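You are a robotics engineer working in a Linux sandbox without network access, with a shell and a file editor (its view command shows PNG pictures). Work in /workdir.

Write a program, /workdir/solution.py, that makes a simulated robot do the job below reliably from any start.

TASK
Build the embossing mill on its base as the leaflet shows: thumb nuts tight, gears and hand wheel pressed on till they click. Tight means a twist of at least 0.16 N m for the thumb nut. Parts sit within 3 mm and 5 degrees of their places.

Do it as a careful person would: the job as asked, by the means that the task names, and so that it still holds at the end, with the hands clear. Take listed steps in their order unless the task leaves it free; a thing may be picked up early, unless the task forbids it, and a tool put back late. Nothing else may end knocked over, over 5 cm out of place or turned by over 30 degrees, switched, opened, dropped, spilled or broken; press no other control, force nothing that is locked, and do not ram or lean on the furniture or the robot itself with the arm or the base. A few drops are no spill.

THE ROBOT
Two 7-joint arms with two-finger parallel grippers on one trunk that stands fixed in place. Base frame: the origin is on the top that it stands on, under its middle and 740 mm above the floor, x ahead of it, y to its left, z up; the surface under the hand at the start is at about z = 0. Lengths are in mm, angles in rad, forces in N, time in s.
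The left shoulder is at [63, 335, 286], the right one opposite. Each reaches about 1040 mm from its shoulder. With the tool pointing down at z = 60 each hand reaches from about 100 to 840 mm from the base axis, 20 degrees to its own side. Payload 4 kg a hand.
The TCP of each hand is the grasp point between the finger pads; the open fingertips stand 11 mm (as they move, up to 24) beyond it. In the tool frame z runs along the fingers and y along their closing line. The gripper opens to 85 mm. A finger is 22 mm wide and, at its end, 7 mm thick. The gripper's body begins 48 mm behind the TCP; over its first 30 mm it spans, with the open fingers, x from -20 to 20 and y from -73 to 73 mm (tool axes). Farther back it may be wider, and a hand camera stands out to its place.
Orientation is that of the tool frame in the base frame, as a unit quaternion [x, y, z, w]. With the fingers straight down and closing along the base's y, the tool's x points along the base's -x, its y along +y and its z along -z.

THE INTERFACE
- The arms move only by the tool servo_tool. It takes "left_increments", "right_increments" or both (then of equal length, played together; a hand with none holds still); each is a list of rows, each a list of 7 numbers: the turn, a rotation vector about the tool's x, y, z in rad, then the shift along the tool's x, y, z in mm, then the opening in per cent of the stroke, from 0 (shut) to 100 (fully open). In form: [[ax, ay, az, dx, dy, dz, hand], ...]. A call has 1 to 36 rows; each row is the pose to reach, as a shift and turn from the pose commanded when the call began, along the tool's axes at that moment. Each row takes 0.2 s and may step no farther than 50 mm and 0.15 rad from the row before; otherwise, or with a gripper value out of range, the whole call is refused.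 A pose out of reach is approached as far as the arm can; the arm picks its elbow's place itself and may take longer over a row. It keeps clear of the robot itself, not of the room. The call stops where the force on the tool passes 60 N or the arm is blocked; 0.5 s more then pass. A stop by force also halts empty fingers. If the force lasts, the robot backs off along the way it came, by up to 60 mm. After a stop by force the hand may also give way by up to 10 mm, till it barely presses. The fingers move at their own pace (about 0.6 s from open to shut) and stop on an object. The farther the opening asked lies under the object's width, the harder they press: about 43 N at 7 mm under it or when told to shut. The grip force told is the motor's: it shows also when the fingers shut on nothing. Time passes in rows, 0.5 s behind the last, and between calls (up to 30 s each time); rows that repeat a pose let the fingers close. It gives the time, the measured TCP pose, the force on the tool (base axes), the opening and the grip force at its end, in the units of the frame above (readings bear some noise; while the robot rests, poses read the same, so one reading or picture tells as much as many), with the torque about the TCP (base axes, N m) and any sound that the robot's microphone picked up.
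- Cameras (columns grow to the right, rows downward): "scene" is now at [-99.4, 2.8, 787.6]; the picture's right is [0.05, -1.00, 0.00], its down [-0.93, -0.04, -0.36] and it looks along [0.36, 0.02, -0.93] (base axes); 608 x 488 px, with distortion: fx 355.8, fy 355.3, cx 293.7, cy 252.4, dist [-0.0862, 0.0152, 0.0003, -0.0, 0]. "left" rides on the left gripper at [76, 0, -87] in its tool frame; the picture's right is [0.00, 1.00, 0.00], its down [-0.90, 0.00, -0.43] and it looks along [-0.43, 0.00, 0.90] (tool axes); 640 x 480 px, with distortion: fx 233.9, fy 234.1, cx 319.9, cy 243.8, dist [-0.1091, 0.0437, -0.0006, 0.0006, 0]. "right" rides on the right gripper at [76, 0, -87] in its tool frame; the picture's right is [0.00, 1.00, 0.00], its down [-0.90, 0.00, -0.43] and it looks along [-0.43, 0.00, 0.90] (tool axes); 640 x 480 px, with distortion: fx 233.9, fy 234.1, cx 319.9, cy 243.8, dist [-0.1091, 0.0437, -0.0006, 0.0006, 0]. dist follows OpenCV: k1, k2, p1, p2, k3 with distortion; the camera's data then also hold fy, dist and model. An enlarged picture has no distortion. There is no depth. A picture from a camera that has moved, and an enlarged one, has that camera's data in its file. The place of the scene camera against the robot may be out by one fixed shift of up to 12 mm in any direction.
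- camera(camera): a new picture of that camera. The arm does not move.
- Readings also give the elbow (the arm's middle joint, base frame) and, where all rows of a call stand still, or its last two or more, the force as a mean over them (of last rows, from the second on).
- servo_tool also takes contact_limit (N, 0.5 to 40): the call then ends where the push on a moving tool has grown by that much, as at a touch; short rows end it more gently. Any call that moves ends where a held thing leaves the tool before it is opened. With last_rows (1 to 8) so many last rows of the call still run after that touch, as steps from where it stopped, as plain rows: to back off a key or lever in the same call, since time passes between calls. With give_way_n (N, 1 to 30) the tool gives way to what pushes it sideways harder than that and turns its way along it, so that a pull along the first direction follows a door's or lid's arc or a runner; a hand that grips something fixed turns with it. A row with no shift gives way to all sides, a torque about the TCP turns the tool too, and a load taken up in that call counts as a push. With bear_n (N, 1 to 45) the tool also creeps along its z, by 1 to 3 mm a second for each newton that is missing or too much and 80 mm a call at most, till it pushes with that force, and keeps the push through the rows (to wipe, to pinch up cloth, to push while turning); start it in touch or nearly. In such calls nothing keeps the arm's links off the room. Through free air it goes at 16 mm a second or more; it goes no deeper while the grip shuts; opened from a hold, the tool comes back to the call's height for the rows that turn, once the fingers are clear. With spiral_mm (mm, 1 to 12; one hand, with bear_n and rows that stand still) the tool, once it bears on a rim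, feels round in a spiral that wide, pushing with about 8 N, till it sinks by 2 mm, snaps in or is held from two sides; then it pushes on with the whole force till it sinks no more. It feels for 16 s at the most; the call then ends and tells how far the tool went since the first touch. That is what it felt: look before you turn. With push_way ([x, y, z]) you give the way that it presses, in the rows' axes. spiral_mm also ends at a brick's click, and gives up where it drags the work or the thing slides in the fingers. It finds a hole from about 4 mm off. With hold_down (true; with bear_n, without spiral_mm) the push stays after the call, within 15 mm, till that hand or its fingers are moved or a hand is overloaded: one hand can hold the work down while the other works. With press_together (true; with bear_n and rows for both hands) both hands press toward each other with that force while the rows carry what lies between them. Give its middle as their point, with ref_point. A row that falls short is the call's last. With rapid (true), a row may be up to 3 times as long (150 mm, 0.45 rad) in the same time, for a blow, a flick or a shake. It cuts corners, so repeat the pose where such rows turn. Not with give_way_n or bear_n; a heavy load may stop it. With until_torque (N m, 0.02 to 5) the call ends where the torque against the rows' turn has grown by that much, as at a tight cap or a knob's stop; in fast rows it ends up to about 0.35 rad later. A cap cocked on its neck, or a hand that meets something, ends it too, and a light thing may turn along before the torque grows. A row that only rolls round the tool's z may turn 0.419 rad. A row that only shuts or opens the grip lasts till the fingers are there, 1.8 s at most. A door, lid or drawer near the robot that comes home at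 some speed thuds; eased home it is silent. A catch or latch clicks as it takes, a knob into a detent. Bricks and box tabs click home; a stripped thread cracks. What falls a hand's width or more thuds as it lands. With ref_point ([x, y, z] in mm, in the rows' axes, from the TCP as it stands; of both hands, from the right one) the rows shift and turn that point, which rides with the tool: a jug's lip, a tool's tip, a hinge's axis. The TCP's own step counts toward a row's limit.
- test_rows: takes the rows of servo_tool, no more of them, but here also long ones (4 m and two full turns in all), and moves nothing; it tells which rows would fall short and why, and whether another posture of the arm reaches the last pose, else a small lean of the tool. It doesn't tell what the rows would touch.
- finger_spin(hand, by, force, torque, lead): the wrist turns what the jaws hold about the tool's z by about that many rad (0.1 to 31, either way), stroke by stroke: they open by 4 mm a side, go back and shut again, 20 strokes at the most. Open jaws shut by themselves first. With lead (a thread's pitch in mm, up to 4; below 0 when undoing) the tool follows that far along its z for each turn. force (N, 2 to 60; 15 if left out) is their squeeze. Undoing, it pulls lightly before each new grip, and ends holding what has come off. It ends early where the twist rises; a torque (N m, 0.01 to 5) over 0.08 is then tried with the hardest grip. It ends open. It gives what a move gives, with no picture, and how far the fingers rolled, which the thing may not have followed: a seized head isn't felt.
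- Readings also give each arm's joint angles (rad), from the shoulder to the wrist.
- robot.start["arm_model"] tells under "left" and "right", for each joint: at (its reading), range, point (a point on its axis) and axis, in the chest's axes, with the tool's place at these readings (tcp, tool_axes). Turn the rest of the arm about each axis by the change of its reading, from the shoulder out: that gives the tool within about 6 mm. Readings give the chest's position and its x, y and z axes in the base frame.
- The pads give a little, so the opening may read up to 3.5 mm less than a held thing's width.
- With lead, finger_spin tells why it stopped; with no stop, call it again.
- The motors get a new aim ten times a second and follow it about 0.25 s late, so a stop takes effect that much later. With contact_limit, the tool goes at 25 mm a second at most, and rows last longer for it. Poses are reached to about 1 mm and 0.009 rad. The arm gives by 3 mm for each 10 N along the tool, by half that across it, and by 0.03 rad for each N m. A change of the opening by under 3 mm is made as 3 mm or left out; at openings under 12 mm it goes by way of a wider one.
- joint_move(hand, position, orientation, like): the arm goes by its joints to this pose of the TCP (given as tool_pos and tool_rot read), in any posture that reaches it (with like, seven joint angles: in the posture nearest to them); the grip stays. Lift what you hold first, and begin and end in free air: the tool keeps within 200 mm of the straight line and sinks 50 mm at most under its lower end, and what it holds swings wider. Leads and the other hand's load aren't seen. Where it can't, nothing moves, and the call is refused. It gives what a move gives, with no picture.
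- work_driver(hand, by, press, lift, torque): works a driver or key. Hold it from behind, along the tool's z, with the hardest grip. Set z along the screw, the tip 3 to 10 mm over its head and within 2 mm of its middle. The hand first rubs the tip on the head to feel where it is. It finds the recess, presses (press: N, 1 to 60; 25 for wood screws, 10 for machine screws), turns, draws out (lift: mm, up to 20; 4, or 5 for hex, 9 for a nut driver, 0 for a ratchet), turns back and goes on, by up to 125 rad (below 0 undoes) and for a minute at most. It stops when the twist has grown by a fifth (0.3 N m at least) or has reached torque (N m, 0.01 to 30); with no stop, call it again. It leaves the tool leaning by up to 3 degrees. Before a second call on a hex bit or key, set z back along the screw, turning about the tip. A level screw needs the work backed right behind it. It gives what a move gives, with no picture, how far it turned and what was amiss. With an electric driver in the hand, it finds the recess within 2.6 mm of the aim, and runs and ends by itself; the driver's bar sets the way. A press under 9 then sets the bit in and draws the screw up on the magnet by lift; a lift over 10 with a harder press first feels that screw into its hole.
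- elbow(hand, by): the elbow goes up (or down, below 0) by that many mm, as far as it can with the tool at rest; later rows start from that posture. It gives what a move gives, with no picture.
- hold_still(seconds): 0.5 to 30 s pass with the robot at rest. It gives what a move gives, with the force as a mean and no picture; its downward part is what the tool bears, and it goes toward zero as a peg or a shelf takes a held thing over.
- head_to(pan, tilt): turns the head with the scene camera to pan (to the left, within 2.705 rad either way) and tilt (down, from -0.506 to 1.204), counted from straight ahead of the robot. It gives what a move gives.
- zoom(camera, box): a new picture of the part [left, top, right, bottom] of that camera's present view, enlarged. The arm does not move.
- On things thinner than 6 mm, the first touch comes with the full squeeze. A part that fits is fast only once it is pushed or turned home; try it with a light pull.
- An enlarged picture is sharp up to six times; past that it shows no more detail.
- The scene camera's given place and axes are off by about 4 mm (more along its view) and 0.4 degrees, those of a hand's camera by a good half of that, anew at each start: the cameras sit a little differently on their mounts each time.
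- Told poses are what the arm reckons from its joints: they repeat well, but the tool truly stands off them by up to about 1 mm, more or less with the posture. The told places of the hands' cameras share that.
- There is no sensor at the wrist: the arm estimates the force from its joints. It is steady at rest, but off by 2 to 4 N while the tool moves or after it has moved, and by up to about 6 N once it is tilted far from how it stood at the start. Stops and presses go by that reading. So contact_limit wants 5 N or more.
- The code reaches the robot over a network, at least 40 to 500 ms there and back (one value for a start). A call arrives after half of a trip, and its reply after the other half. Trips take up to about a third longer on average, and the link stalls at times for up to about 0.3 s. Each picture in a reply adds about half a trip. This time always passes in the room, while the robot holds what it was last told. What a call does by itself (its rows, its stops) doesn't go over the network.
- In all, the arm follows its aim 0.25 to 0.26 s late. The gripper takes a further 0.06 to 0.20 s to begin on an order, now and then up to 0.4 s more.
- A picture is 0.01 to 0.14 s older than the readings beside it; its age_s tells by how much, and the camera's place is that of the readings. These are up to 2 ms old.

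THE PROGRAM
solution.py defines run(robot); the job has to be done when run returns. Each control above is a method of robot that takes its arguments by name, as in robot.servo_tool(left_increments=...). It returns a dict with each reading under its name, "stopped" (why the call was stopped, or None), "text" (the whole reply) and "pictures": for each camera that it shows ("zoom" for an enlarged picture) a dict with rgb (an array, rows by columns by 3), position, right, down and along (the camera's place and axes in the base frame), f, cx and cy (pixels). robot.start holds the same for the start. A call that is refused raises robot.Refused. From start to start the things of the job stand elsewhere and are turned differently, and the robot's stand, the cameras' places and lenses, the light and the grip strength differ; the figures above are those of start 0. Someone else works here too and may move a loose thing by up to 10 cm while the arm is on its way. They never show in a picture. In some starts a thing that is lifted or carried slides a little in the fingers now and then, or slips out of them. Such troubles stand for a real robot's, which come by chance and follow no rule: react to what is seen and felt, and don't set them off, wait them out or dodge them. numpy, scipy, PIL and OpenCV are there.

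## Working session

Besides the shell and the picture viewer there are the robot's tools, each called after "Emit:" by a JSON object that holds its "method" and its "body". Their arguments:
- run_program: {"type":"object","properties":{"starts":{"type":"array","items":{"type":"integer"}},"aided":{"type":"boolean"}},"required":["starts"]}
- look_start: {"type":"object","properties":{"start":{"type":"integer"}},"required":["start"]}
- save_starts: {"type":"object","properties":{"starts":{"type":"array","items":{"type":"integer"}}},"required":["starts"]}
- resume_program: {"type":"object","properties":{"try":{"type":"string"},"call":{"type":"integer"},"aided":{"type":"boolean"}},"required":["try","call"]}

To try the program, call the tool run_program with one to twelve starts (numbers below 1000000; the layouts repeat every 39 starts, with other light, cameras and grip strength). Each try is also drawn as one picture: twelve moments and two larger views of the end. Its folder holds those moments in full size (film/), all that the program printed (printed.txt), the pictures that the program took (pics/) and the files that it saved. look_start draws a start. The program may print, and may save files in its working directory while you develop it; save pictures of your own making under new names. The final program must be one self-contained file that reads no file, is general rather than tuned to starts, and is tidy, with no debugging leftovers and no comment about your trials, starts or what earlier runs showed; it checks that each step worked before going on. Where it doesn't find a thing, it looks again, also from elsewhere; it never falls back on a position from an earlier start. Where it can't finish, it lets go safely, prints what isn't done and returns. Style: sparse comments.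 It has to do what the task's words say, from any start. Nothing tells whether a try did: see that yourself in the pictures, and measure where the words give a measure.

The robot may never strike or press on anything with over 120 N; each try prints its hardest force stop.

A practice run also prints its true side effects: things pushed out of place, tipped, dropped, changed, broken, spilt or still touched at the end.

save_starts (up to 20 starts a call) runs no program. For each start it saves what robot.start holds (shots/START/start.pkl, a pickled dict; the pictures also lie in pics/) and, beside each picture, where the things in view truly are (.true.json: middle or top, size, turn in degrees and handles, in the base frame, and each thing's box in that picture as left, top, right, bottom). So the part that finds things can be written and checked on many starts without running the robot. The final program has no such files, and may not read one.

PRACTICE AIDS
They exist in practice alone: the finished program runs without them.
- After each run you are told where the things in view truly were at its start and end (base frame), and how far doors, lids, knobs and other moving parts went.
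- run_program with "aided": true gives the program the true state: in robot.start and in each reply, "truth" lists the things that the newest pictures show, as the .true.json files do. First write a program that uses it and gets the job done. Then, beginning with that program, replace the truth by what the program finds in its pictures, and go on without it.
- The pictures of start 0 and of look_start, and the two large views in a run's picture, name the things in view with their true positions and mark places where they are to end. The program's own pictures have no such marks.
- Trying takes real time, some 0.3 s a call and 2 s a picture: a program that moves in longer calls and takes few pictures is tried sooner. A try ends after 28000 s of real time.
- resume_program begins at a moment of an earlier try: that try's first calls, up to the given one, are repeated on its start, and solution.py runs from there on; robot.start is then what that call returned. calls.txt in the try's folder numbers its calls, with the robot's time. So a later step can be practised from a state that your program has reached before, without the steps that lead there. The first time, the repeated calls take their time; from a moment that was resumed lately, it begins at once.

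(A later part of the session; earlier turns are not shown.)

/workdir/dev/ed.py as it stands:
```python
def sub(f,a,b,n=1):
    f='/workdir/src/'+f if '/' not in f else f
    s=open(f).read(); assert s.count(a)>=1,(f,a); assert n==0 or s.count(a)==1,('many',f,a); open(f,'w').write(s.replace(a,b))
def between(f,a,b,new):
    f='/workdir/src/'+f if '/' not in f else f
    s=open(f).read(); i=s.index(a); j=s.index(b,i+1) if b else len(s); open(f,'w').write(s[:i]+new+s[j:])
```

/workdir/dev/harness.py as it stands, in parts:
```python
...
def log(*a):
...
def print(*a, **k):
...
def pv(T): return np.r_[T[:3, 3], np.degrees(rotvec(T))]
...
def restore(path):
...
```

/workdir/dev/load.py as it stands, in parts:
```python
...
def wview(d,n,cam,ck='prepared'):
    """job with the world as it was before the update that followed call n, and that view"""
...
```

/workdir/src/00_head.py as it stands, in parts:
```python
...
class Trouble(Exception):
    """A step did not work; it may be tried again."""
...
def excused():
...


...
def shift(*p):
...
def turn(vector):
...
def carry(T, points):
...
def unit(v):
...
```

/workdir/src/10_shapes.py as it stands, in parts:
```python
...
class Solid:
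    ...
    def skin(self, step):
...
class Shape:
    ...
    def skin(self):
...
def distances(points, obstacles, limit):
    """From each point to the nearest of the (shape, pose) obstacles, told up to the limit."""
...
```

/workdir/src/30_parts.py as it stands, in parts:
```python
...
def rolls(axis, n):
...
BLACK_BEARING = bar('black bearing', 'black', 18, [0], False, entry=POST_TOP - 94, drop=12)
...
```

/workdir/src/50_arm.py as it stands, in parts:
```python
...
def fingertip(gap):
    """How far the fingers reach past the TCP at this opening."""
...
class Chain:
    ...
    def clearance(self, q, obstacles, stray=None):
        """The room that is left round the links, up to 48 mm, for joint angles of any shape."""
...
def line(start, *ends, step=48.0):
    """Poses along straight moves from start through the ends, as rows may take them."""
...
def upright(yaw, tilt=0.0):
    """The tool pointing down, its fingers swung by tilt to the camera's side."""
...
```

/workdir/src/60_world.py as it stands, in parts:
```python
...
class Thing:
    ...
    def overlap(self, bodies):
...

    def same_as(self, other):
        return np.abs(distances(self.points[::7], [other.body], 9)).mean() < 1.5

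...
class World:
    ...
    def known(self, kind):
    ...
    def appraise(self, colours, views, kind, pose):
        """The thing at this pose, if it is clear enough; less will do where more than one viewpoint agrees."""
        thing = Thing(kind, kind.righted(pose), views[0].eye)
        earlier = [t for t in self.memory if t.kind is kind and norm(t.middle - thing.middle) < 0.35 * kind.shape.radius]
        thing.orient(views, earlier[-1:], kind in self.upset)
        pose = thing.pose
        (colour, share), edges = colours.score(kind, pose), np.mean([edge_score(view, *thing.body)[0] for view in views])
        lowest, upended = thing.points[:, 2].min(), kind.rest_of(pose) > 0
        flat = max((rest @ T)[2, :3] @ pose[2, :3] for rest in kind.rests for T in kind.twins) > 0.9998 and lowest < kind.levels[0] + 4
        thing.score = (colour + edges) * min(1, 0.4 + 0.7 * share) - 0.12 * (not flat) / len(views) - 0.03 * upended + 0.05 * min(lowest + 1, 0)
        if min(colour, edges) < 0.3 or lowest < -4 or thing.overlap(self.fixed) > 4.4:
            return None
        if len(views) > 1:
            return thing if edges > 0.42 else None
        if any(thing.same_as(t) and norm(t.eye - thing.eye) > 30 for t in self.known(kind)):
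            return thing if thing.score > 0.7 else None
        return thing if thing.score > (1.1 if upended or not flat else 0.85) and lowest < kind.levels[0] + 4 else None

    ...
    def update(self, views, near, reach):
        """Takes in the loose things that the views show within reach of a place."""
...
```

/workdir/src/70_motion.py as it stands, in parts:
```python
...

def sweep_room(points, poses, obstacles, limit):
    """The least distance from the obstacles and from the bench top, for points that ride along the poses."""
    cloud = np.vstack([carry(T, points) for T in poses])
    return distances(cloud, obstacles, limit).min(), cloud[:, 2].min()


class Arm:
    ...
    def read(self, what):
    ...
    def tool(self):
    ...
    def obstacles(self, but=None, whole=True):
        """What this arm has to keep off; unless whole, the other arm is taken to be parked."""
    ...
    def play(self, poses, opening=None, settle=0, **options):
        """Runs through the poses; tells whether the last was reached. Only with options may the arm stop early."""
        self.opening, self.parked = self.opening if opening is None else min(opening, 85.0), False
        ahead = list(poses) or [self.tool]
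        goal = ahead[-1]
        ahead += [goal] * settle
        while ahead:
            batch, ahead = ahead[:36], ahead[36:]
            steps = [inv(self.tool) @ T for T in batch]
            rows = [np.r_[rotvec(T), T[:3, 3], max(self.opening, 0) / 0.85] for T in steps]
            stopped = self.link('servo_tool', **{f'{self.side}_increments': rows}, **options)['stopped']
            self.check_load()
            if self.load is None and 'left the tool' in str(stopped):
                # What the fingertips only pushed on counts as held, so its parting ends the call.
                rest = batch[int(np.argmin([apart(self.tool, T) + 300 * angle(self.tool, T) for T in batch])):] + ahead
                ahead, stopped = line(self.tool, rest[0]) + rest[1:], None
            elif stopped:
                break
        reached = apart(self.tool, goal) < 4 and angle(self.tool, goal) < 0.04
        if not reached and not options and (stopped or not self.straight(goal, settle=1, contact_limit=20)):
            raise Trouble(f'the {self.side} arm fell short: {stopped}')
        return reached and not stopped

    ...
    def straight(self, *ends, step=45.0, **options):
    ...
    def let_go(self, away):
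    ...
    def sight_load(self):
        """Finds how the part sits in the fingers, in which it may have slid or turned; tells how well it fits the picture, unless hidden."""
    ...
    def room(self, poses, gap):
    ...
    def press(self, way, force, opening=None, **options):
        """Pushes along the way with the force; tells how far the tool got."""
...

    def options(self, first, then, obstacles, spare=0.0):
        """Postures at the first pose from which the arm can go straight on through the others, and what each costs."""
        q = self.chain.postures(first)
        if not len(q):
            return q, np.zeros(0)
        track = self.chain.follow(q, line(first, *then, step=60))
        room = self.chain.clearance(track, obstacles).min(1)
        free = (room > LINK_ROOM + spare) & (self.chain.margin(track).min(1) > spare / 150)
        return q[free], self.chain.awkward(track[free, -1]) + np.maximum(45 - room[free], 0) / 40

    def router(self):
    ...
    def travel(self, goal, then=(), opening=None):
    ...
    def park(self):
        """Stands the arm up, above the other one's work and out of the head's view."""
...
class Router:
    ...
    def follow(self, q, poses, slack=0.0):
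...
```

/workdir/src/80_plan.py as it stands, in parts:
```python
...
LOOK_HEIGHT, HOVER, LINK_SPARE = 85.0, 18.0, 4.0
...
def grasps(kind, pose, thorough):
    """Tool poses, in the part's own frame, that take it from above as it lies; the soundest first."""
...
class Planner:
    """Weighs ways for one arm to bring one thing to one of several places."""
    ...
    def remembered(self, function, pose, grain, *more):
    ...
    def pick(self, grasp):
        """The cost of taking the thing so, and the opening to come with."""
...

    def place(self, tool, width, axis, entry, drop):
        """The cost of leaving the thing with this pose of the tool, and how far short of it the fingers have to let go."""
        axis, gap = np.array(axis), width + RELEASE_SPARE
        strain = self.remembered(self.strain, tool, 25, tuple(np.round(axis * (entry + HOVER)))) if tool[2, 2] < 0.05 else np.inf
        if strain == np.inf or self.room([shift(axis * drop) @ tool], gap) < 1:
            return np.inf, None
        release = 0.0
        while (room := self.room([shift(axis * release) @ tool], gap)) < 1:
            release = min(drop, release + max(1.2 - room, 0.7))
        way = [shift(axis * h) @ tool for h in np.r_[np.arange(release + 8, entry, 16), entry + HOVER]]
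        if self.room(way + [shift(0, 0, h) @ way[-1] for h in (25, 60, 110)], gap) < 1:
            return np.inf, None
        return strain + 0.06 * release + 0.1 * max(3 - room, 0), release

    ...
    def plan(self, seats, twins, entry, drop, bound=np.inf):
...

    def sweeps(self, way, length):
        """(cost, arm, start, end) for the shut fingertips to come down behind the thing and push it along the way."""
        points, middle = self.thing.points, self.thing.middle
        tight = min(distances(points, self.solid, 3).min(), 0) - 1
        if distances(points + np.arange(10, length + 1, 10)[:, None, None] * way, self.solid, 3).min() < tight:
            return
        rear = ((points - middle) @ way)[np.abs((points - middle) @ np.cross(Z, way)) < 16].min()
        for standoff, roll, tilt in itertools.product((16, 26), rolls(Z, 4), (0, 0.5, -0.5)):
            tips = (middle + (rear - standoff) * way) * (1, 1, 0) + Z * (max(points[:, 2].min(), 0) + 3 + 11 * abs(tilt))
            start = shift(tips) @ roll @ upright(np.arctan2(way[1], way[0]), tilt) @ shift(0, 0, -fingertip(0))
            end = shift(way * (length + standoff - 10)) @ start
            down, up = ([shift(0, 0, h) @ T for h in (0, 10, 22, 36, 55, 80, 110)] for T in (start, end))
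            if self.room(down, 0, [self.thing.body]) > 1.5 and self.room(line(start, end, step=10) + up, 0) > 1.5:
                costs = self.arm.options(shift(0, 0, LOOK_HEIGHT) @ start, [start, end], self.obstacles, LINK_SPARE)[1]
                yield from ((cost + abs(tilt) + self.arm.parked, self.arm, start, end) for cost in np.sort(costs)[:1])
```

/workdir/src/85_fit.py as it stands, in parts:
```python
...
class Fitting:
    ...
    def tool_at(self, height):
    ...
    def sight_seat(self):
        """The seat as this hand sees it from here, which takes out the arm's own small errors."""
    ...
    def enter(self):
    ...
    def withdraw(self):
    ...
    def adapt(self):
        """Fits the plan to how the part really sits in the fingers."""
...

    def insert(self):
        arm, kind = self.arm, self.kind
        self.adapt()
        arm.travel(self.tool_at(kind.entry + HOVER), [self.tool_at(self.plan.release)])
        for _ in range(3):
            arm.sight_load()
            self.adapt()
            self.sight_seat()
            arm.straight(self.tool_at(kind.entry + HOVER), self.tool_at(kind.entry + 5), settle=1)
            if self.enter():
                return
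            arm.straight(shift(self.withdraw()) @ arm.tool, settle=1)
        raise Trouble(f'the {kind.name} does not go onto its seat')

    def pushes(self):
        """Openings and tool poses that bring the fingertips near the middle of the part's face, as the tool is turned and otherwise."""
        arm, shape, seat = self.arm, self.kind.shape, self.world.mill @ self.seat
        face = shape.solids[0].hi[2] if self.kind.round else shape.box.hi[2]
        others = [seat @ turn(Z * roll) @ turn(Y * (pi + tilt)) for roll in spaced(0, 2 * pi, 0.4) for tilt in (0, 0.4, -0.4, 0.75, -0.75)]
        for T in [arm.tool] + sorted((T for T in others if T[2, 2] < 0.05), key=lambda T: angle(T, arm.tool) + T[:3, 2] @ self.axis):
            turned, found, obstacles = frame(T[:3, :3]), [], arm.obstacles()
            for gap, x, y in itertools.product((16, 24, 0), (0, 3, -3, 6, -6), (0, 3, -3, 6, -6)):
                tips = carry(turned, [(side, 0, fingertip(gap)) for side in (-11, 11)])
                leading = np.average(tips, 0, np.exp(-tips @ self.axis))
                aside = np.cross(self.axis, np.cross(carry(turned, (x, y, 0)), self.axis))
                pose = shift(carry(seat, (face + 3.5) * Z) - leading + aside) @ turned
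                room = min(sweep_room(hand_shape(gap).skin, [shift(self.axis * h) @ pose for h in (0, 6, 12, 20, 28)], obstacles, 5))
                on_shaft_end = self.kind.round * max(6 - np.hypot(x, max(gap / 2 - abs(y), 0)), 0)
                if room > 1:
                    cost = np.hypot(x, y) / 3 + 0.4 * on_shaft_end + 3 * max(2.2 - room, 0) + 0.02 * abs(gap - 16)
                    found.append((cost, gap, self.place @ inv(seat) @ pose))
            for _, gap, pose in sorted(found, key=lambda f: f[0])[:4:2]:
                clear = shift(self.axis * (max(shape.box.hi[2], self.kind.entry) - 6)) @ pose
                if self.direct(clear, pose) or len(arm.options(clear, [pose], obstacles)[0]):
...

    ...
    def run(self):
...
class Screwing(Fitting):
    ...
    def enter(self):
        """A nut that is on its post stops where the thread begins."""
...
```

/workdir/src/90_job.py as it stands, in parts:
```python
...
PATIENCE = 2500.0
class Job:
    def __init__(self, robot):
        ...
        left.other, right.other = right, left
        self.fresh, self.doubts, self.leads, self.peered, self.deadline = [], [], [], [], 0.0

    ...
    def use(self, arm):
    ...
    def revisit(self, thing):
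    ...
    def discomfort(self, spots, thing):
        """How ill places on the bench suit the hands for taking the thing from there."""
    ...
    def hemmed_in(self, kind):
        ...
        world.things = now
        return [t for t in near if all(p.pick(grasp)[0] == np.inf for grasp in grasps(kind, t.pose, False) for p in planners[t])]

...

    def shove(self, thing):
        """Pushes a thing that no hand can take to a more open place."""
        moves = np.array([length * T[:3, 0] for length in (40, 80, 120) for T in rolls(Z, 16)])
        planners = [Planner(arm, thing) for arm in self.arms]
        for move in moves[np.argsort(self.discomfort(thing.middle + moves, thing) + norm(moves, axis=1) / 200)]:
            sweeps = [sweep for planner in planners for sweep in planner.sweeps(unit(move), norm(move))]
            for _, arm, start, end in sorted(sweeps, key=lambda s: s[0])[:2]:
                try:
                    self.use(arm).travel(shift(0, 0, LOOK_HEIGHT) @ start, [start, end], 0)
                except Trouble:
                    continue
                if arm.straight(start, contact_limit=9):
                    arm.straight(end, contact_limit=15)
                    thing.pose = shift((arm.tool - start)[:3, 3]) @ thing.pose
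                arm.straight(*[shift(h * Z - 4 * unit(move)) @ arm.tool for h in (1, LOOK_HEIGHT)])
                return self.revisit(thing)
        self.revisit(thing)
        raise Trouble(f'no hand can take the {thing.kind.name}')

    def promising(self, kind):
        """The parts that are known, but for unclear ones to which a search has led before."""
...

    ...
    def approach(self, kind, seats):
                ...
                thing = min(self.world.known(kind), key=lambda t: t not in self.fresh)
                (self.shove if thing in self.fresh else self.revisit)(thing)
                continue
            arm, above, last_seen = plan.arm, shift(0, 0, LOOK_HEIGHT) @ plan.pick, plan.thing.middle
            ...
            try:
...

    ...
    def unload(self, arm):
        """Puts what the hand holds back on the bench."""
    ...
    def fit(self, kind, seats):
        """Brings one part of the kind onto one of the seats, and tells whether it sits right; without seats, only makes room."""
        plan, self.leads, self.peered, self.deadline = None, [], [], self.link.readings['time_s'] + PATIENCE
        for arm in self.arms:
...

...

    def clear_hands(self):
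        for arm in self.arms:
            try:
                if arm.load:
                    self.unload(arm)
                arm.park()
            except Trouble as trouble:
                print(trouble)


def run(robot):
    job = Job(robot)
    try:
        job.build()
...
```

```bash
cd /workdir; dev/l 037_start150 385 520 220 | grep -v 'sv .* {} .*F \[[^]]*\]  *$' | head -90;  dev/l 037_start150 418 432 220; grep -n 'SQUARE' runs/037*/log.txt | cut -c1-140
```

```text
389 trace black bearing 4 [(521.1, 496.0, 9.9, 'r2t90', 1.55)] (11s)
389 choose ('black bearing', 'left', 4.11, 'grasp', ([ -6.85, 18.64, 9. , -28.59, 111.1 , -111.1 ]), 'tilt', 29, 'open', (34.0), 'rel', 0.0, 'RELOCATE') (1.2s)
390 sv left 1 {'cl': 40} [428.4, 314.1, 238.0] gap 34.3 F [-0.2, -0.8, 1.9]  
392 update 11 [('pressure pad', 595.1, 464.8, 3.6, 2, 'r0t0', 1.61), ('black bearing', 520.7, 494.4, 9.1, -91, 'r2t90', 1.57)]
392 choose ('black bearing', 'left', 2.81, 'grasp', ([ -7.13, 19.02, 9. , -28.74, 111. , -111. ]), 'tilt', 29, 'open', (34.0), 'rel', 0.0, 'RELOCATE') (1.1s)
394 sv left 1 {'cl': 9} [521.2, 500.8, 28.0] gap 34.3 F [0.6, -0.2, 2.9]  
395 sv left 1 {'cl': 40} [521.2, 500.9, 28.1] gap 18.0 F [0.6, -0.1, 2.9]  
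396 sight_load 0.84 moved [-0.92 0.13 -0.23] [-0.16 -0.98 -0.09] at [ 2.08 0.13 19.86]
402 sight_load 0.9 moved [ 4.45 -0.1 1.37] [-0.02 -0.38 0.25] at [ 6.53 0.03 21.23]
404 sv left 7 {'cl': 6} [534.8, -185.0, 46.1] gap 18.0 F [2.4, -3.9, 4.8]  
405 sv left 1 {'cl': 40} [534.0, -184.6, 44.1] gap 24.8 F [1.5, -4.1, 1.6]  
406 choose ('black bearing', 'right', 8.8, 'grasp', ([ -61.45, -0. , 15.27, -147.34, 0. , -103.4 ]), 'tilt', 20, 'open', (36.0), 'rel', 0.0, ([ 0., -70., 94.])) (0.6s)
416 update 11 [('black bearing', 546.2, -199.5, 41.5, -76, 'r1t90', 1.58)]
416 choose ('black bearing', 'right', 6.31, 'grasp', ([ 9.79, -0. , 28.86, 0. , 109.88, 0. ]), 'tilt', 20, 'open', (36.0), 'rel', 0.0, ([ 0., -70., 94.])) (0.9s)
421 update 11 [('black bearing', 546.3, -199.2, 41.7, -69, 'r1t90', 1.59)]
421 choose ('black bearing', 'right', 7.23, 'grasp', ([ -61.44, 0. , 15.3 , -147.37, 0. , -103.36]), 'tilt', 20, 'open', (36.0), 'rel', 0.0, ([ 0., -70., 94.])) (0.7s)
426 update 11 [('black bearing', 546.6, -199.4, 41.4, -88, 'r1t90', 1.56)]
426 choose ('black bearing', 'right', 6.9, 'grasp', ([ -61.46, -0. , 15.25, -147.32, 0. , -103.42]), 'tilt', 20, 'open', (36.0), 'rel', 0.0, ([ 0., -70., 94.])) (0.7s)
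428 sv right 1 {'cl': 9} [550.8, -194.9, 102.1] gap 36.4 F [-0.3, 0.3, 1.4]  
429 sv right 1 {'cl': 40} [550.9, -194.9, 102.5] gap 20.1 F [-0.5, 0.3, 1.6]  
430 sight_load 0.87 moved [-1.09 0.12 0.73] [-0.21 0.53 0.06] at [13.91 0.12 60.65]
430 PRINT the right arm has no free way; trying again
431 sv right 1 {'cl': 40} [550.9, -194.9, 102.4] gap 26.9 F [-0.4, 0.3, 1.3]  
433 sv right 1 {'cl': 40} [551.1, -194.9, 172.5] gap 85.2 F [-0.8, 0.7, 1.1]  
436 update 11 [('yellow gear', 400.9, -322.4, 6.0, 22, 'r0t0', 1.48), ('top bridge', 382.9, -141.7, 16.0, 170, 'r0t0', 1.4), ('black bearing', 547.0, -197.6, 42.0, -25, 'r1t90', 1.19)]
443 trace black bearing 4 [(546.3, -199.5, 42.3, 'r1t90', 1.4)] (11s)
443 choose ('black bearing', 'right', 8.08, 'grasp', ([ 9.79, -0. , 28.86, 0. , 109.89, -0. ]), 'tilt', 20, 'open', (36.0), 'rel', 0.0, ([ 0., -70., 94.])) (0.9s)
444 sv right 1 {'cl': 40} [523.9, -239.3, 238.4] gap 36.4 F [-0.6, 0.0, 0.2]  
450 update 11 [('black bearing', 546.4, -199.2, 41.7, -102, 'r1t90', 1.57)]
450 choose ('black bearing', 'right', 8.73, 'grasp', ([ -61.44, -0. , 15.33, -147.39, 0. , -103.33]), 'tilt', 20, 'open', (36.0), 'rel', 0.0, ([ 0., -70., 94.])) (0.8s)
455 update 11 [('black bearing', 546.3, -199.7, 41.4, -130, 'r1t90', 1.59)]
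455 choose ('black bearing', 'right', 8.45, 'grasp', ([-61.45, 0. , 15.27, 147.34, 0. , 103.4 ]), 'tilt', 20, 'open', (36.0), 'rel', 0.0, ([ 0., -70., 94.])) (0.7s)
457 sv right 1 {'cl': 9} [550.6, -195.6, 103.1] gap 36.4 F [0.8, 0.1, 2.0]  
458 sv right 1 {'cl': 40} [550.9, -195.0, 104.0] gap 20.1 F [0.3, 0.4, 1.7]  
459 sight_load 0.88 moved [-0.62 0.06 2.15] [-0.37 0.5 0.1 ] at [14.38 0.06 62.07]
459 PRINT the right arm has no free way; trying again
460 sv right 1 {'cl': 40} [550.8, -195.0, 103.8] gap 26.9 F [0.7, 0.5, 0.6]  
462 sv right 1 {'cl': 40} [551.2, -195.4, 173.9] gap 85.2 F [1.5, 0.9, 0.2]  
465 update 11 [('top bridge', 382.9, -142.3, 16.1, 171, 'r0t0', 1.53), ('yellow gear', 400.9, -322.3, 6.0, 22, 'r0t0', 1.51), ('black bearing', 546.5, -200.2, 41.8, 72, 'r1t90', 1.33)]
472 trace black bearing 4 [(546.5, -199.8, 41.4, 'r1t90', 1.36)] (11s)
472 choose ('black bearing', 'right', 9.63, 'grasp', ([ -47.12, 0. , 16.7 , -147.57, -0. , -103.06]), 'tilt', 20, 'open', (36.0), 'rel', 0.0, ([ 0., -70., 94.])) (0.6s)
473 sv right 1 {'cl': 40} [568.9, -162.3, 238.9] gap 35.5 F [0.0, 0.7, 0.9]  
476 update 11 [('black bearing', 546.4, -200.4, 41.2, 82, 'r1t90', 1.58)]
476 choose ('black bearing', 'right', 8.31, 'grasp', ([ -47.15, 0. , 16.62, -147.48, 0. , -103.19]), 'tilt', 20, 'open', (36.0), 'rel', 0.0, ([ 0., -70., 94.])) (0.5s)
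478 sv right 1 {'cl': 9} [551.8, -194.9, 89.0] gap 35.5 F [1.1, -0.8, 1.0]  
479 sv right 1 {'cl': 40} [551.8, -194.9, 88.9] gap 20.1 F [1.1, -0.7, 1.0]  
480 sight_load 0.86 moved [-0.59 0.11 0.92] [-0.37 0.73 0.13] at [ 8.41 0.11 47.83]
480 PRINT the right arm has no free way; trying again
481 sv right 1 {'cl': 40} [551.8, -194.9, 88.8] gap 27.2 F [1.1, -0.8, 0.9]  
483 sv right 1 {'cl': 40} [551.2, -194.8, 158.3] gap 85.2 F [-1.0, 1.2, 0.2]  
489 update 11 [('yellow gear', 401.2, -322.3, 6.1, 22, 'r0t0', 1.6), ('black bearing', 546.6, -200.3, 41.8, -149, 'r1t90', 1.55), ('top bridge', 382.7, -142.1, 15.9, 171, 'r0t0', 1.5)]
496 trace black bearing 4 [(546.9, -200.3, 41.0, 'r1t90', 1.5)] (10s)
496 choose ('black bearing', 'right', 7.33, 'grasp', ([ 9.8 , 0. , 28.84, -0. , 110. , -0. ]), 'tilt', 20, 'open', (36.0), 'rel', 0.0, ([ 0., -70., 94.])) (0.7s)
497 sv right 1 {'cl': 40} [523.6, -238.9, 238.4] gap 36.4 F [0.8, 0.3, 0.7]  
506 update 11 [('black bearing', 546.7, -199.8, 41.7, -9, 'r1t90', 1.59)]
506 choose ('black bearing', 'right', 2.22, 'grasp', ([-46.66, -0.07, 9. , -69.32, 69.22, -69.22]), 'tilt', 0, 'open', (34.0), 'rel', 0.0, 'RELOCATE') (4.0s)
509 update 11 [('black bearing', 545.9, -199.7, 41.5, 11, 'r1t90', 1.4)]
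509 choose ('black bearing', 'right', 2.06, 'grasp', ([-46.65, -0.02, 9. , -69.29, 69.26, -69.26]), 'tilt', 0, 'open', (34.0), 'rel', 0.0, 'RELOCATE') (3.6s)
511 sv right 1 {'cl': 9} [546.1, -199.8, 88.0] gap 33.7 F [1.3, 0.1, 1.7]  
512 sv right 1 {'cl': 40} [546.0, -199.9, 88.1] gap 18.0 F [1.5, 0.0, 2.2]  
513 sight_load 0.82 moved [-1.27 1.24 1.75] [ 0.89 0.84 -0.09] at [-1.27 1.24 48.4 ]
517 sight_load 0.83 moved [-0.57 -0.92 -0.94] [ 0.23 -0.25 0. ] at [-1.84 0.33 47.46]
519 sv right 7 {'cl': 6} [552.5, -248.5, 88.1] gap 18.0 F [1.3, -0.6, 1.6]  
520 sv right 1 {'cl': 40} [552.5, -248.5, 88.0] gap 25.2 F [1.6, -0.4, 1.9]  
418 sv right 9 {} [441.6, 26.3, 263.4] gap 36.4 F [-1.2, 1.9, -1.3]  
419 sv right 10 {} [522.8, -94.0, 249.5] gap 36.4 F [0.4, 1.4, 0.8]  
420 sv right 12 {} [560.9, -184.6, 116.9] gap 36.4 F [0.0, 0.5, -0.9]  
421 update 11 [('black bearing', 546.3, -199.2, 41.7, -69, 'r1t90', 1.59)]
421 choose ('black bearing', 'right', 7.23, 'grasp', ([ -61.44, 0. , 15.3 , -147.37, 0. , -103.36]), 'tilt', 20, 'open', (36.0), 'rel', 0.0, ([ 0., -70., 94.])) (0.7s)
422 sv right 10 {} [522.9, -49.9, 268.3] gap 36.4 F [0.9, -0.2, -1.1]  
423 sv right 9 {} [517.2, -35.1, 262.2] gap 36.4 F [0.9, 1.5, -0.4]  
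424 sv right 7 {} [547.8, -161.8, 202.9] gap 36.4 F [0.5, 2.0, 0.8]  
425 sv right 4 {} [551.1, -195.1, 189.0] gap 36.4 F [0.8, 2.5, -0.7]  
426 update 11 [('black bearing', 546.6, -199.4, 41.4, -88, 'r1t90', 1.56)]
426 choose ('black bearing', 'right', 6.9, 'grasp', ([ -61.46, -0. , 15.25, -147.32, 0. , -103.42]), 'tilt', 20, 'open', (36.0), 'rel', 0.0, ([ 0., -70., 94.])) (0.7s)
427 sv right 2 {} [551.2, -194.2, 116.8] gap 36.4 F [1.5, 0.5, -0.1]  
428 sv right 1 {'cl': 9} [550.8, -194.9, 102.1] gap 36.4 F [-0.3, 0.3, 1.4]  
429 sv right 1 {'cl': 40} [550.9, -194.9, 102.5] gap 20.1 F [-0.5, 0.3, 1.6]  
430 sight_load 0.87 moved [-1.09 0.12 0.73] [-0.21 0.53 0.06] at [13.91 0.12 60.65]
430 PRINT the right arm has no free way; trying again
431 sv right 1 {'cl': 40} [550.9, -194.9, 102.4] gap 26.9 F [-0.4, 0.3, 1.3]  
432 sv right 3 {} [551.2, -194.7, 173.0] gap 26.9 F [-0.9, 0.7, 1.2]  
runs/037_start125/log.txt:757:[481 1252s r2164] PRINT SQUARE [  3.17   3.87  30.78 162.12  67.15 -14.42]
runs/037_start125/log.txt:810:[513 1482s r2491] PRINT SQUARE [   2.66    0.29   30.67  -22.35 -169.71   -1.71]
runs/037_start130/log.txt:777:[477 1304s r2351] PRINT SQUARE [ -4.24  -0.51  29.85   0.01 169.31   0.05]
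runs/037_start130/log.txt:827:[506 1531s r2709] PRINT SQUARE [  -0.21    2.74   32.45  132.93 -102.01   21.37]
runs/037_start132/log.txt:565:[341 874s r1558] PRINT SQUARE [   4.49   -5.24   30.51 -134.38   77.53   45.16]
runs/037_start132/log.txt:628:[380 1136s r1921] PRINT SQUARE [ -4.89  -7.16  28.36 155.61  89.88  -1.03]
runs/037_start132/log.txt:688:[416 1382s r2290] PRINT SQUARE [  -1.34    6.38   31.55  132.74 -101.84   21.66]
runs/037_start133/log.txt:753:[474 1313s r2298] PRINT SQUARE [   5.48   -0.03   31.37 -176.04   23.14   16.35]
runs/037_start133/log.txt:809:[509 1556s r2664] PRINT SQUARE [ -3.78 -11.42  27.49 -99.2  129.18  17.62]
runs/037_start135/log.txt:636:[381 1074s r1889] PRINT SQUARE [   2.71   -1.86   30.61 -161.89   67.06   15.26]
runs/037_start135/log.txt:692:[413 1305s r2198] PRINT SQUARE [   4.63   -0.98   30.99 -172.73   22.64   31.17]
runs/037_start137/log.txt:634:[397 865s r1600] PRINT SQUARE [   4.32   -0.02   30.44 -179.19   -0.     16.59]
runs/037_start146/log.txt:835:[537 1453s r2691] PRINT SQUARE [   1.3     2.08   29.74   65.88 -159.06    4.9 ]
```

```bash
cd /workdir; cat > /tmp/e.py <<'EOF'
exec(open('/workdir/dev/ed.py').read())
# overlap both ways
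sub('60_world.py',"""    def same_as(self, other):""","""    def pierced_by(self, bodies):
        return any(distances(carry(pose, shape.solids[0].skin(6)), [self.body], 1).min() < -5 for shape, pose in bodies)

    def same_as(self, other):""")
sub('60_world.py',"thing.overlap(self.fixed) > 4.4:","thing.overlap(self.fixed) > 4.4 or thing.pierced_by(self.built):")
# sweeps
between('80_plan.py',"    def sweeps(self, way, length):",None,'''    def sweeps(self, way, length, on_top):
        """(cost, arm, start, end) for the shut fingertips to slide the thing along the way, resting on its top or from behind."""
        points, middle = self.thing.points, self.thing.middle
        tight = min(distances(points, self.solid, 3).min(), 0) - 1.5
        if distances(points + np.arange(10, length + 1, 10)[:, None, None] * way, self.solid, 3).min() < tight:
            return
        if on_top:
            strokes = [(0, points[norm((points - middle)[:, :2], axis=1) < 12, 2].max() + 4, length)]
        else:
            rear = ((points - middle) @ way)[np.abs((points - middle) @ np.cross(Z, way)) < 16].min()
            strokes = [(rear - standoff, max(points[:, 2].min(), 0) + 3, length + standoff - 10) for standoff in (16, 26)]
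        for (ahead, level, stroke), roll, tilt in itertools.product(strokes, rolls(Z, 4), (0, 0.4, -0.4, 0.75, -0.75)):
            tips = shift((middle + ahead * way) * (1, 1, 0) + level * Z) @ roll @ upright(np.arctan2(way[1], way[0]), tilt)
            start = tips @ shift(11 * np.sign(tilt), 0, -fingertip(0))
            end = shift(way * stroke) @ start
            down, up = ([shift(0, 0, h) @ T for h in (0, 10, 22, 36, 55, 80, 110)] for T in (start, end))
            if self.room(down, 0, [self.thing.body]) > 1.5 and self.room(line(start, end, step=10) + up, 0) > 1.5:
                costs = self.arm.options(shift(0, 0, LOOK_HEIGHT) @ start, [start, end], self.obstacles, LINK_SPARE)[1]
                yield from ((cost + abs(tilt) + self.arm.parked, self.arm, start, end) for cost in np.sort(costs)[:1])
''')
between('90_job.py',"    def shove(self, thing):","    def promising(",'''    def shove(self, thing):
        """Slides a thing that no hand can take to a more open place; if it has to be done again, by the other hold."""
        moves = np.array([length * T[:3, 0] for length in (40, 80, 120) for T in rolls(Z, 16)])
        moves = moves[np.argsort(self.discomfort(thing.middle + moves, thing) + norm(moves, axis=1) / 200)]
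        planners, holds = [Planner(arm, thing) for arm in self.arms], (not self.dragged, self.dragged)
        for on_top, move in itertools.product(holds if thing.points[:, 2].min() < 4 else [False], moves):
            sweeps = [sweep for planner in planners for sweep in planner.sweeps(unit(move), norm(move), on_top)]
            for _, arm, start, end in sorted(sweeps, key=lambda s: s[0])[:2]:
                try:
                    self.use(arm).travel(shift(0, 0, LOOK_HEIGHT) @ start, [start, end], 0)
                except Trouble:
                    continue
                self.dragged = on_top
                thing.pose = shift(arm.sweep(start, end, on_top)) @ thing.pose
                return self.revisit(thing)
        self.revisit(thing)
        raise Trouble(f'no hand can take the {thing.kind.name}')

''')
sub('90_job.py',"self.fresh, self.doubts, self.leads, self.peered, self.deadline = [], [], [], [], 0.0","self.fresh, self.doubts, self.leads, self.peered, self.deadline, self.dragged = [], [], [], [], 0.0, False")
sub('90_job.py',"plan, self.leads, self.peered, self.deadline = None, [], [], self.link.readings['time_s'] + PATIENCE","plan, self.leads, self.peered, self.deadline, self.dragged = None, [], [], self.link.readings['time_s'] + PATIENCE, False")
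sub('90_job.py',"""                (self.shove if thing in self.fresh else self.revisit)(thing)
""","""                (self.shove if thing in self.fresh and norm(thing.middle - last_seen) < 15 else self.revisit)(thing)
                last_seen = thing.middle
""")
sub('70_motion.py',"""    def options(self, first,""","""    def sweep(self, start, end, on_top):
        \"\"\"Comes down at the start and slides a thing along with the fingertips; tells how far they went.\"\"\"
        way = (end - start)[:3, 3]
        down = self.straight(start, contact_limit=9)
        if on_top:
            self.press(-Z, 7)
            self.straight(shift(way) @ self.tool, step=6, bear_n=7, push_way=-Z @ start[:3, :3])
        elif down:
            self.straight(end, contact_limit=15)
        went = (self.tool - start)[:3, 3] * (1, 1, 0)
        self.straight(*[shift(h * Z - 4 * unit(way)) @ self.tool for h in (1 + 6 * on_top, LOOK_HEIGHT)])
        return went

    def options(self, first,""")
sub('70_motion.py',"""        ahead += [goal] * settle
""","""        room = self.chain.clearance(self.chain.follow(self.q, ahead)[0], self.obstacles(), 0)
        if room[np.isfinite(room)].min() < min(room[0] - 2, -2):
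            raise Trouble(f'the {self.side} elbow has no room')
        ahead += [goal] * settle
""")
between('85_fit.py',"    def insert(self):","    def pushes(self):",'''    def insert(self):
        arm, kind, free = self.arm, self.kind, False
        self.adapt()
        for _ in range(4):
            if not free:
                arm.travel(self.tool_at(kind.entry + HOVER), [self.tool_at(self.plan.release)])
            arm.sight_load()
            self.adapt()
            self.sight_seat()
            over, near, down = (self.tool_at(height) for height in (kind.entry + HOVER, kind.entry + 5, self.plan.release))
            if free := arm.router().follow(arm.q, line(arm.tool, over, down), 7) is not None:
                arm.straight(over, near, settle=1)
                if self.enter():
                    return
                arm.straight(shift(self.withdraw()) @ arm.tool, settle=1)
        raise Trouble(f'the {kind.name} does not go onto its seat')

''')
between('90_job.py',"    def clear_hands(self):","def run(robot):",'''    def clear_hands(self):
        for arm in self.arms:
            with excused():
                if arm.load:
                    self.unload(arm)
            with excused():
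                if arm.load:
                    arm.straight(shift(0, 0, -arm.tool[2, 3]) @ arm.tool, contact_limit=6)
                    arm.let_go(70 * Z)
            arm.park()


''')
EOF
python3 /tmp/e.py; cat > dev/t147.py <<'EOF'
exec(open('/workdir/dev/load.py').read())
d='037_start147'
for n,z in ((246,246),(286,286)):
    job=restore(f'runs/{d}/p9.ck'); job.dragged=False
    side=[l for l in open(f'runs/{d}/log.txt') if l.startswith(f'[{z} ') and 'zoom' in l][0].split('zoom ')[1].split()[0]
    job,v,near,reach=wview(d,n,side,'p9'); w=job.world
    job.fresh=w.update([v],near,reach); thing=w.known(BLACK_BEARING)[0]
    moves = np.array([length * T[:3, 0] for length in (40, 80, 120) for T in rolls(Z, 16)])
    c=job.discomfort(thing.middle + moves, thing) + norm(moves, axis=1) / 200
    planners=[Planner(a,thing) for a in job.arms]
    for on_top in (True,False):
        t=time.time();k=0
        for i in np.argsort(c):
            sw=[s for p in planners for s in p.sweeps(unit(moves[i]),norm(moves[i]),on_top)]
            if sw:
                s=min(sw,key=lambda s:s[0]); print(on_top,moves[i],round(c[i],2),len(sw),round(s[0],2),s[1].side,pv(s[2]),round(time.time()-t,1)); k+=1
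                if k>2: break
EOF
OMP_NUM_THREADS=1 python3 dev/t147.py 2>&1 | cut -c1-220
```

```text
[243 0s r4] update 10  [('black bearing', 199.5, -185.7, 8.8, 91, 'r0t0', 1.55), ('hand wheel', 351.0, -341.3, 20.0, 33, 'r0t0', 1.55), ('thumb nut', 252.8, -313.5, 9.0, 0, 'r0t0', 1.51), ('yellow gear', 263.1, -396.9, 6
True [-80.   0.   0.] 10.76 2 2.41 left [ 191.07 -185.66   47.05    0.    137.03   -0.  ] 1.4
True [-120.    0.    0.] 11.62 2 2.68 left [ 191.07 -185.66   47.05    0.    137.03   -0.  ] 1.9
True [-36.96  15.31   0.  ] 14.52 2 3.25 left [ 191.71 -182.42   47.05   26.82  134.85  -10.56] 2.7
False [ -0. -40.   0.] 19.59 4 2.24 left [ 191.07 -127.54   28.23    0.    137.03   -0.  ] 16.9
[243 0s r30] update 11  [('thumb nut', 192.6, -457.8, 9.0, 0, 'r0t0', 1.57), ('thumb nut', 252.4, -314.6, 8.9, 0, 'r0t0', 1.54), ('hand wheel', 350.5, -342.3, 20.0, 76, 'r0t0', 1.4), ('yellow gear', 261.7, -396.2, 6.0, 1
```

```bash
cd /workdir; cat > dev/t147b.py <<'EOF'
exec(open('/workdir/dev/load.py').read())
d='037_start147'
for n,z in ((246,246),(286,286)):
    side=[l for l in open(f'runs/{d}/log.txt') if l.startswith(f'[{z} ') and 'zoom' in l][0].split('zoom ')[1].split()[0]
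    job,v,near,reach=wview(d,n,side,'p9'); w=job.world
    job.fresh=w.update([v],near,reach); print([(t.middle,t.score) for t in w.known(BLACK_BEARING)]); thing=w.known(BLACK_BEARING)[0]
    self=Planner(job.arms[0],thing); way=-X; length=80
    points, middle = thing.points, thing.middle
    print('tight',distances(points, self.solid, 3).min(),distances(points + np.arange(10, length + 1, 10)[:, None, None] * way, self.solid, 3).min(1))
    level=points[norm((points - middle)[:, :2], axis=1) < 12, 2].max() + 4
    for k,roll in enumerate(rolls(Z,4)):
      for tilt in (0, 0.4, -0.4, 0.75, -0.75):
            tips = shift((middle) * (1, 1, 0) + level * Z) @ roll @ upright(np.arctan2(way[1], way[0]), tilt)
            start = tips @ shift(11 * np.sign(tilt), 0, -fingertip(0))
            end = shift(way * length) @ start
            down, up = ([shift(0, 0, h) @ T for h in (0, 10, 22, 36, 55, 80, 110)] for T in (start, end))
            print(k,tilt,np.round([self.room(down, 0, [thing.body]),self.room(line(start, end, step=10) + up, 0)],1),[np.sort(a.options(shift(0, 0, LOOK_HEIGHT) @ start, [start, end], Planner(a,thing).obstacles, LINK_SPARE)[1])[:1] for a in job.arms])
EOF
OMP_NUM_THREADS=1 python3 dev/t147b.py 2>&1 | cut -c1-220
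```

```text
[243 0s r4] update 10  [('black bearing', 199.5, -185.7, 8.8, 91, 'r0t0', 1.55), ('hand wheel', 351.0, -341.3, 20.0, 33, 'r0t0', 1.55), ('thumb nut', 252.8, -313.5, 9.0, 0, 'r0t0', 1.51), ('yellow gear', 263.1, -396.9, 6
[(array([ 199.54, -185.66,    8.82]), np.float64(1.5505083973196156))]
tight 3.0 [3. 3. 3. 3. 3. 3. 3. 3.]
0 0 [1.3 8. ] [array([0.13]), array([], dtype=float64)]
0 0.4 [0.6 8. ] [array([0.42]), array([], dtype=float64)]
0 -0.4 [ -7.7 -15.3] [array([0.4]), array([], dtype=float64)]
0 0.75 [4. 8.] [array([0.9]), array([], dtype=float64)]
0 -0.75 [-15.5 -15.5] [array([], dtype=float64), array([], dtype=float64)]
1 0 [-3.3 -2.2] [array([0.8]), array([], dtype=float64)]
1 0.4 [ -3.3 -13.4] [array([], dtype=float64), array([], dtype=float64)]
1 -0.4 [-3.3 -2.2] [array([0.35]), array([0.51])]
1 0.75 [ -3.5 -49.1] [array([], dtype=float64), array([], dtype=float64)]
1 -0.75 [-7.8 -9.9] [array([1.26]), array([0.72])]
2 0 [1.3 8. ] [array([0.13]), array([], dtype=float64)]
2 0.4 [-3.   1.8] [array([0.4]), array([], dtype=float64)]
2 -0.4 [0.6 8. ] [array([0.42]), array([], dtype=float64)]
2 0.75 [-15.9 -15.6] [array([], dtype=float64), array([], dtype=float64)]
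2 -0.75 [4. 8.] [array([0.66]), array([], dtype=float64)]
3 0 [-3.3 -6. ] [array([0.13]), array([], dtype=float64)]
3 0.4 [-3.3 -2.2] [array([0.35]), array([1.06])]
3 -0.4 [ -3.3 -51.6] [array([], dtype=float64), array([], dtype=float64)]
3 0.75 [-7.8 -3.2] [array([0.73]), array([1.4])]
3 -0.75 [ -3.5 -49.1] [array([], dtype=float64), array([], dtype=float64)]
[243 0s r9] update 11  [('thumb nut', 192.6, -457.8, 9.0, 0, 'r0t0', 1.57), ('thumb nut', 252.4, -314.6, 8.9, 0, 'r0t0', 1.54), ('hand wheel', 350.5, -342.3, 20.0, 76, 'r0t0', 1.4), ('yellow gear', 261.7, -396.2, 6.0, 11
[(array([ 204.92, -228.37,    8.78]), np.float64(1.2653256800247688))]
tight -0.4584042185325501 [3. 3. 3. 3. 3. 3. 3. 3.]
0 0 [-2.8 -5.6] [array([], dtype=float64), array([], dtype=float64)]
0 0.4 [ -2.7 -20.5] [array([], dtype=float64), array([], dtype=float64)]
0 -0.4 [ -5.5 -14.7] [array([], dtype=float64), array([], dtype=float64)]
0 0.75 [ -9.4 -15.3] [array([], dtype=float64), array([], dtype=float64)]
0 -0.75 [-15.5 -15.4] [array([], dtype=float64), array([], dtype=float64)]
1 0 [-3.2 -3.4] [array([], dtype=float64), array([], dtype=float64)]
1 0.4 [ -3.2 -38.7] [array([], dtype=float64), array([], dtype=float64)]
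1 -0.4 [-3.2 -3.2] [array([0.21]), array([], dtype=float64)]
1 0.75 [ -3.4 -46.9] [array([], dtype=float64), array([], dtype=float64)]
1 -0.75 [-3.4 -3.4] [array([], dtype=float64), array([], dtype=float64)]
2 0 [ -2.8 -10.3] [array([], dtype=float64), array([], dtype=float64)]
2 0.4 [-6.2 -2.1] [array([], dtype=float64), array([], dtype=float64)]
2 -0.4 [-10.3 -20.5] [array([], dtype=float64), array([], dtype=float64)]
2 0.75 [-15.7 -15.8] [array([], dtype=float64), array([], dtype=float64)]
2 -0.75 [-10.3 -15.3] [array([], dtype=float64), array([], dtype=float64)]
3 0 [ -3.2 -41.5] [array([], dtype=float64), array([], dtype=float64)]
3 0.4 [-3.2 -3.2] [array([0.12]), array([], dtype=float64)]
3 -0.4 [ -3.2 -47.2] [array([], dtype=float64), array([], dtype=float64)]
3 0.75 [-3.4 -3.4] [array([], dtype=float64), array([], dtype=float64)]
3 -0.75 [ -3.4 -46. ] [array([], dtype=float64), array([], dtype=float64)]
```

```bash
cd /workdir; cat > /tmp/e.py <<'EOF'
exec(open('/workdir/dev/ed.py').read())
between('80_plan.py',"    def sweeps(self, way, length, on_top):",None,'''    def holds(self, way, on_top):
        """(cost, tool pose, gap to close) for the shut fingertips over the thing's top, or behind it."""
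        points, middle, side = self.thing.points, self.thing.middle, np.cross(Z, way)
        if on_top:
            spots = [middle] + [middle + 0.7 * (points[np.argmax(points @ T[:3, 0])] - middle) for T in rolls(Z, 8)]
            spots = [(norm((p - middle)[:2]) / 40, (*p[:2], points[norm((points - p)[:, :2], axis=1) < 9, 2].max() + 4), 0) for p in spots]
        else:
            rear = ((points - middle) @ way)[np.abs((points - middle) @ side) < 16].min()
            spots = [(abs(aside) / 10, (*(middle + (rear - gap - 10) * way + aside * side)[:2], max(points[:, 2].min(), 0) + 3), gap)
                     for gap in (6, 16) for aside in (0, 7, -7)]
        turns = rolls(Z, 8) if on_top else [turn(Z * np.arctan2(way[1], way[0])) @ T for T in rolls(Z, 4)]
        return sorted(((cost + abs(tilt), shift(spot) @ T @ upright(0, tilt) @ shift(11 * np.sign(tilt), 0, -fingertip(0)), gap)
                       for cost, spot, gap in spots for T in turns for tilt in (0, 0.4, -0.4, 0.75, -0.75)), key=lambda hold: hold[0])

    def open_to(self, pose, touching=False):
        return self.room([pose] + line(pose, *way_out(pose), step=12), 0, [self.thing.body] * (not touching)) > 1.5

    def sweeps(self, way, length, on_top):
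        """(cost, arm, start, end) for the fingertips to slide the thing along the way."""
        points = self.thing.points
        tight = min(distances(points, self.solid, 3).min(), 0) - 1.5
        if distances(points + np.arange(10, length + 1, 10)[:, None, None] * way, self.solid, 3).min() < tight:
            return
        for cost, start, gap in self.holds(way, on_top):
            end = shift(way * (length + gap)) @ start
            if self.remembered(self.open_to, start, 1) and self.open_to(end, True) and self.room(line(start, end, step=10), 0) > 1.5:
                near, above = way_out(start)
                costs = self.arm.options(above, [near, start, end, *way_out(end)], self.obstacles, LINK_SPARE)[1]
                yield from ((cost + more + self.arm.parked, self.arm, start, end) for more in np.sort(costs)[:1])
''')
sub('90_job.py',"""for sweep in planner.sweeps(unit(move), norm(move), on_top)]
            for _, arm, start, end in sorted(sweeps, key=lambda s: s[0])[:2]:
                try:
                    self.use(arm).travel(shift(0, 0, LOOK_HEIGHT) @ start, [start, end], 0)
""","""for sweep in itertools.islice(planner.sweeps(unit(move), norm(move), on_top), 3)]
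            for _, arm, start, end in sorted(sweeps, key=lambda s: s[0])[:2]:
                near, above = way_out(start)
                try:
                    self.use(arm).travel(above, [near, start, end, *way_out(end)], 0)
""")
sub('70_motion.py',"""        down = self.straight(start, contact_limit=9)
""","""        down = self.straight(way_out(start)[0], start, contact_limit=9)
""")
sub('70_motion.py',"""        self.straight(*[shift(h * Z - 4 * unit(way)) @ self.tool for h in (1 + 6 * on_top, LOOK_HEIGHT)])
""","""        off = shift(4 * (Z if on_top else -unit(way))) @ self.tool
        self.straight(off, *way_out(off))
""")
sub('70_motion.py',"""def sweep_room(""","""def way_out(pose):
    \"\"\"Back along the fingers, then up.\"\"\"
    return [shift(0, 0, h) @ pose @ shift(0, 0, -25) for h in (0, 65)]


def sweep_room(""")
EOF
python3 /tmp/e.py; sed -i 's/for s in p.sweeps(unit(moves\[i\]),norm(moves\[i\]),on_top)\]/for s in itertools.islice(p.sweeps(unit(moves[i]),norm(moves[i]),on_top),3)]/' dev/t147.py; OMP_NUM_THREADS=1 python3 dev/t147.py 2>&1 | cut -c1-220
```

```text
[243 0s r4] update 10  [('black bearing', 199.5, -185.7, 8.8, 91, 'r0t0', 1.55), ('hand wheel', 351.0, -341.3, 20.0, 33, 'r0t0', 1.55), ('thumb nut', 252.8, -313.5, 9.0, 0, 'r0t0', 1.51), ('yellow gear', 263.1, -396.9, 6
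True [-110.87   45.92    0.  ] 8.23 3 1.99 left [ 200.23 -185.66   48.43    0.    157.08    0.  ] 2.0
True [-84.85  84.85   0.  ] 8.24 3 1.76 left [ 192.9  -215.15   46.05    0.    180.      0.  ] 2.5
True [-45.92 110.87   0.  ] 9.9 3 1.77 left [ 192.9  -215.15   46.05    0.    180.      0.  ] 2.9
False [ -0. -40.   0.] 19.59 3 2.0 left [ 192.54 -127.54   27.24    0.    180.     -0.  ] 26.8
False [ -0. -80.   0.] 20.63 2 1.99 left [ 192.54 -127.54   27.24    0.    180.     -0.  ] 27.9
[243 0s r38] update 11  [('thumb nut', 192.6, -457.8, 9.0, 0, 'r0t0', 1.57), ('thumb nut', 252.4, -314.6, 8.9, 0, 'r0t0', 1.54), ('hand wheel', 350.5, -342.3, 20.0, 76, 'r0t0', 1.4), ('yellow gear', 261.7, -396.2, 6.0, 1
True [-84.85  84.85   0.  ] 9.43 3 1.76 left [ 195.61 -199.62   46.08    0.    180.      0.  ] 2.6
True [-110.87   45.92    0.  ] 10.66 3 1.76 left [ 195.61 -199.62   46.08    0.    180.      0.  ] 2.9
True [-73.91  30.61   0.  ] 12.42 3 1.76 left [ 195.61 -199.62   46.08    0.    180.      0.  ] 3.2
False [ -0. -40.   0.] 20.86 3 1.84 left [ 197.92 -169.71   27.24 -180.      0.      0.  ] 27.2
```

```bash
cd /workdir; cat > /tmp/e.py <<'EOF'
exec(open('/workdir/dev/ed.py').read())
sub('80_plan.py',"""    def place(self, tool,""","""    def can_pick(self, move=0 * Z):
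        \"\"\"Whether the thing can be taken at all, once it has been moved so.\"\"\"
        moved = copy.copy(self)
        moved.thing = Thing(self.kind, shift(move) @ self.thing.pose)
        return any(moved.pick(grasp)[0] < np.inf for grasp in grasps(self.kind, moved.thing.pose, False))

    def place(self, tool,""")
sub('90_job.py',"return [t for t in near if all(p.pick(grasp)[0] == np.inf for grasp in grasps(kind, t.pose, False) for p in planners[t])]","return [thing for thing in near if not any(planner.can_pick() for planner in planners[thing])]")
sub('90_job.py',"""        for on_top, move in itertools.product(holds if thing.points[:, 2].min() < 4 else [False], moves):
""","""        for choosy, on_top, move in itertools.product((True, False), holds if thing.points[:, 2].min() < 4 else [False], moves):
""")
sub('90_job.py',"""            for _, arm, start, end in sorted(sweeps, key=lambda s: s[0])[:2]:
""","""            if sweeps and choosy and not any(planner.can_pick(move) for planner in planners):
                continue
            for _, arm, start, end in sorted(sweeps, key=lambda s: s[0])[:2]:
""")
EOF
python3 /tmp/e.py; sed -i 's/round(time.time()-t,1)); k+=1/[p.can_pick(moves[i]) for p in planners],round(time.time()-t,1)); k+=1/' dev/t147.py; OMP_NUM_THREADS=1 python3 dev/t147.py 2>&1 | cut -c1-220; cat dev/build.sh; cat dev/steps.py 2>/dev/null; ls dev
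```

```text
[243 0s r4] update 10  [('black bearing', 199.5, -185.7, 8.8, 91, 'r0t0', 1.55), ('hand wheel', 351.0, -341.3, 20.0, 33, 'r0t0', 1.55), ('thumb nut', 252.8, -313.5, 9.0, 0, 'r0t0', 1.51), ('yellow gear', 263.1, -396.9, 6
True [-110.87   45.92    0.  ] 8.23 3 1.99 left [ 200.23 -185.66   48.43    0.    157.08    0.  ] [True, True] 2.2
True [-84.85  84.85   0.  ] 8.24 3 1.76 left [ 192.9  -215.15   46.05    0.    180.      0.  ] [True, True] 2.8
True [-45.92 110.87   0.  ] 9.9 3 1.77 left [ 192.9  -215.15   46.05    0.    180.      0.  ] [True, True] 3.2
False [ -0. -40.   0.] 19.59 3 2.0 left [ 192.54 -127.54   27.24    0.    180.     -0.  ] [False, False] 26.8
False [ -0. -80.   0.] 20.63 2 1.99 left [ 192.54 -127.54   27.24    0.    180.     -0.  ] [False, False] 29.6
[243 0s r40] update 11  [('thumb nut', 192.6, -457.8, 9.0, 0, 'r0t0', 1.57), ('thumb nut', 252.4, -314.6, 8.9, 0, 'r0t0', 1.54), ('hand wheel', 350.5, -342.3, 20.0, 76, 'r0t0', 1.4), ('yellow gear', 261.7, -396.2, 6.0, 1
True [-84.85  84.85   0.  ] 9.43 3 1.76 left [ 195.61 -199.62   46.08    0.    180.      0.  ] [True, True] 2.3
True [-110.87   45.92    0.  ] 10.66 3 1.76 left [ 195.61 -199.62   46.08    0.    180.      0.  ] [True, True] 2.7
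True [-73.91  30.61   0.  ] 12.42 3 1.76 left [ 195.61 -199.62   46.08    0.    180.      0.  ] [True, True] 3.1
False [ -0. -40.   0.] 20.86 3 1.84 left [ 197.92 -169.71   27.24 -180.      0.      0.  ] [False, False] 27.4
#!/bin/bash
cd /workdir
if [ -z "$1" ]; then cat src/*.py > solution.py; else cat src/*.py dev/harness.py dev/main_$1.py > solution.py; fi
python3 -m py_compile solution.py && wc -l solution.py
basic.py
basic2.py
build.sh
cfg.txt
col.py
dims.py
dims2.py
dims3.py
dims4.py
dry.py
dry_patch.py
ed.py
exp.py
exp_029.py
feas.py
harness.py
hook.py
kin.py
kin0.py
l
lay.py
load.py
main_exp.py
main_steps.py
main_survey.py
meas.py
mkworlds.py
mont.py
r84.pkl
rol.py
s
show.py
sl.py
sl2.py
stv.py
surv.py
t1.py
t10.py
t130.py
t147.py
t147b.py
t2.py
t3.py
t4.py
t5.py
t6.py
t7.py
t8.py
t84.py
t84b.py
t9.py
ups.py
worlds
zm.py
zs.py
```

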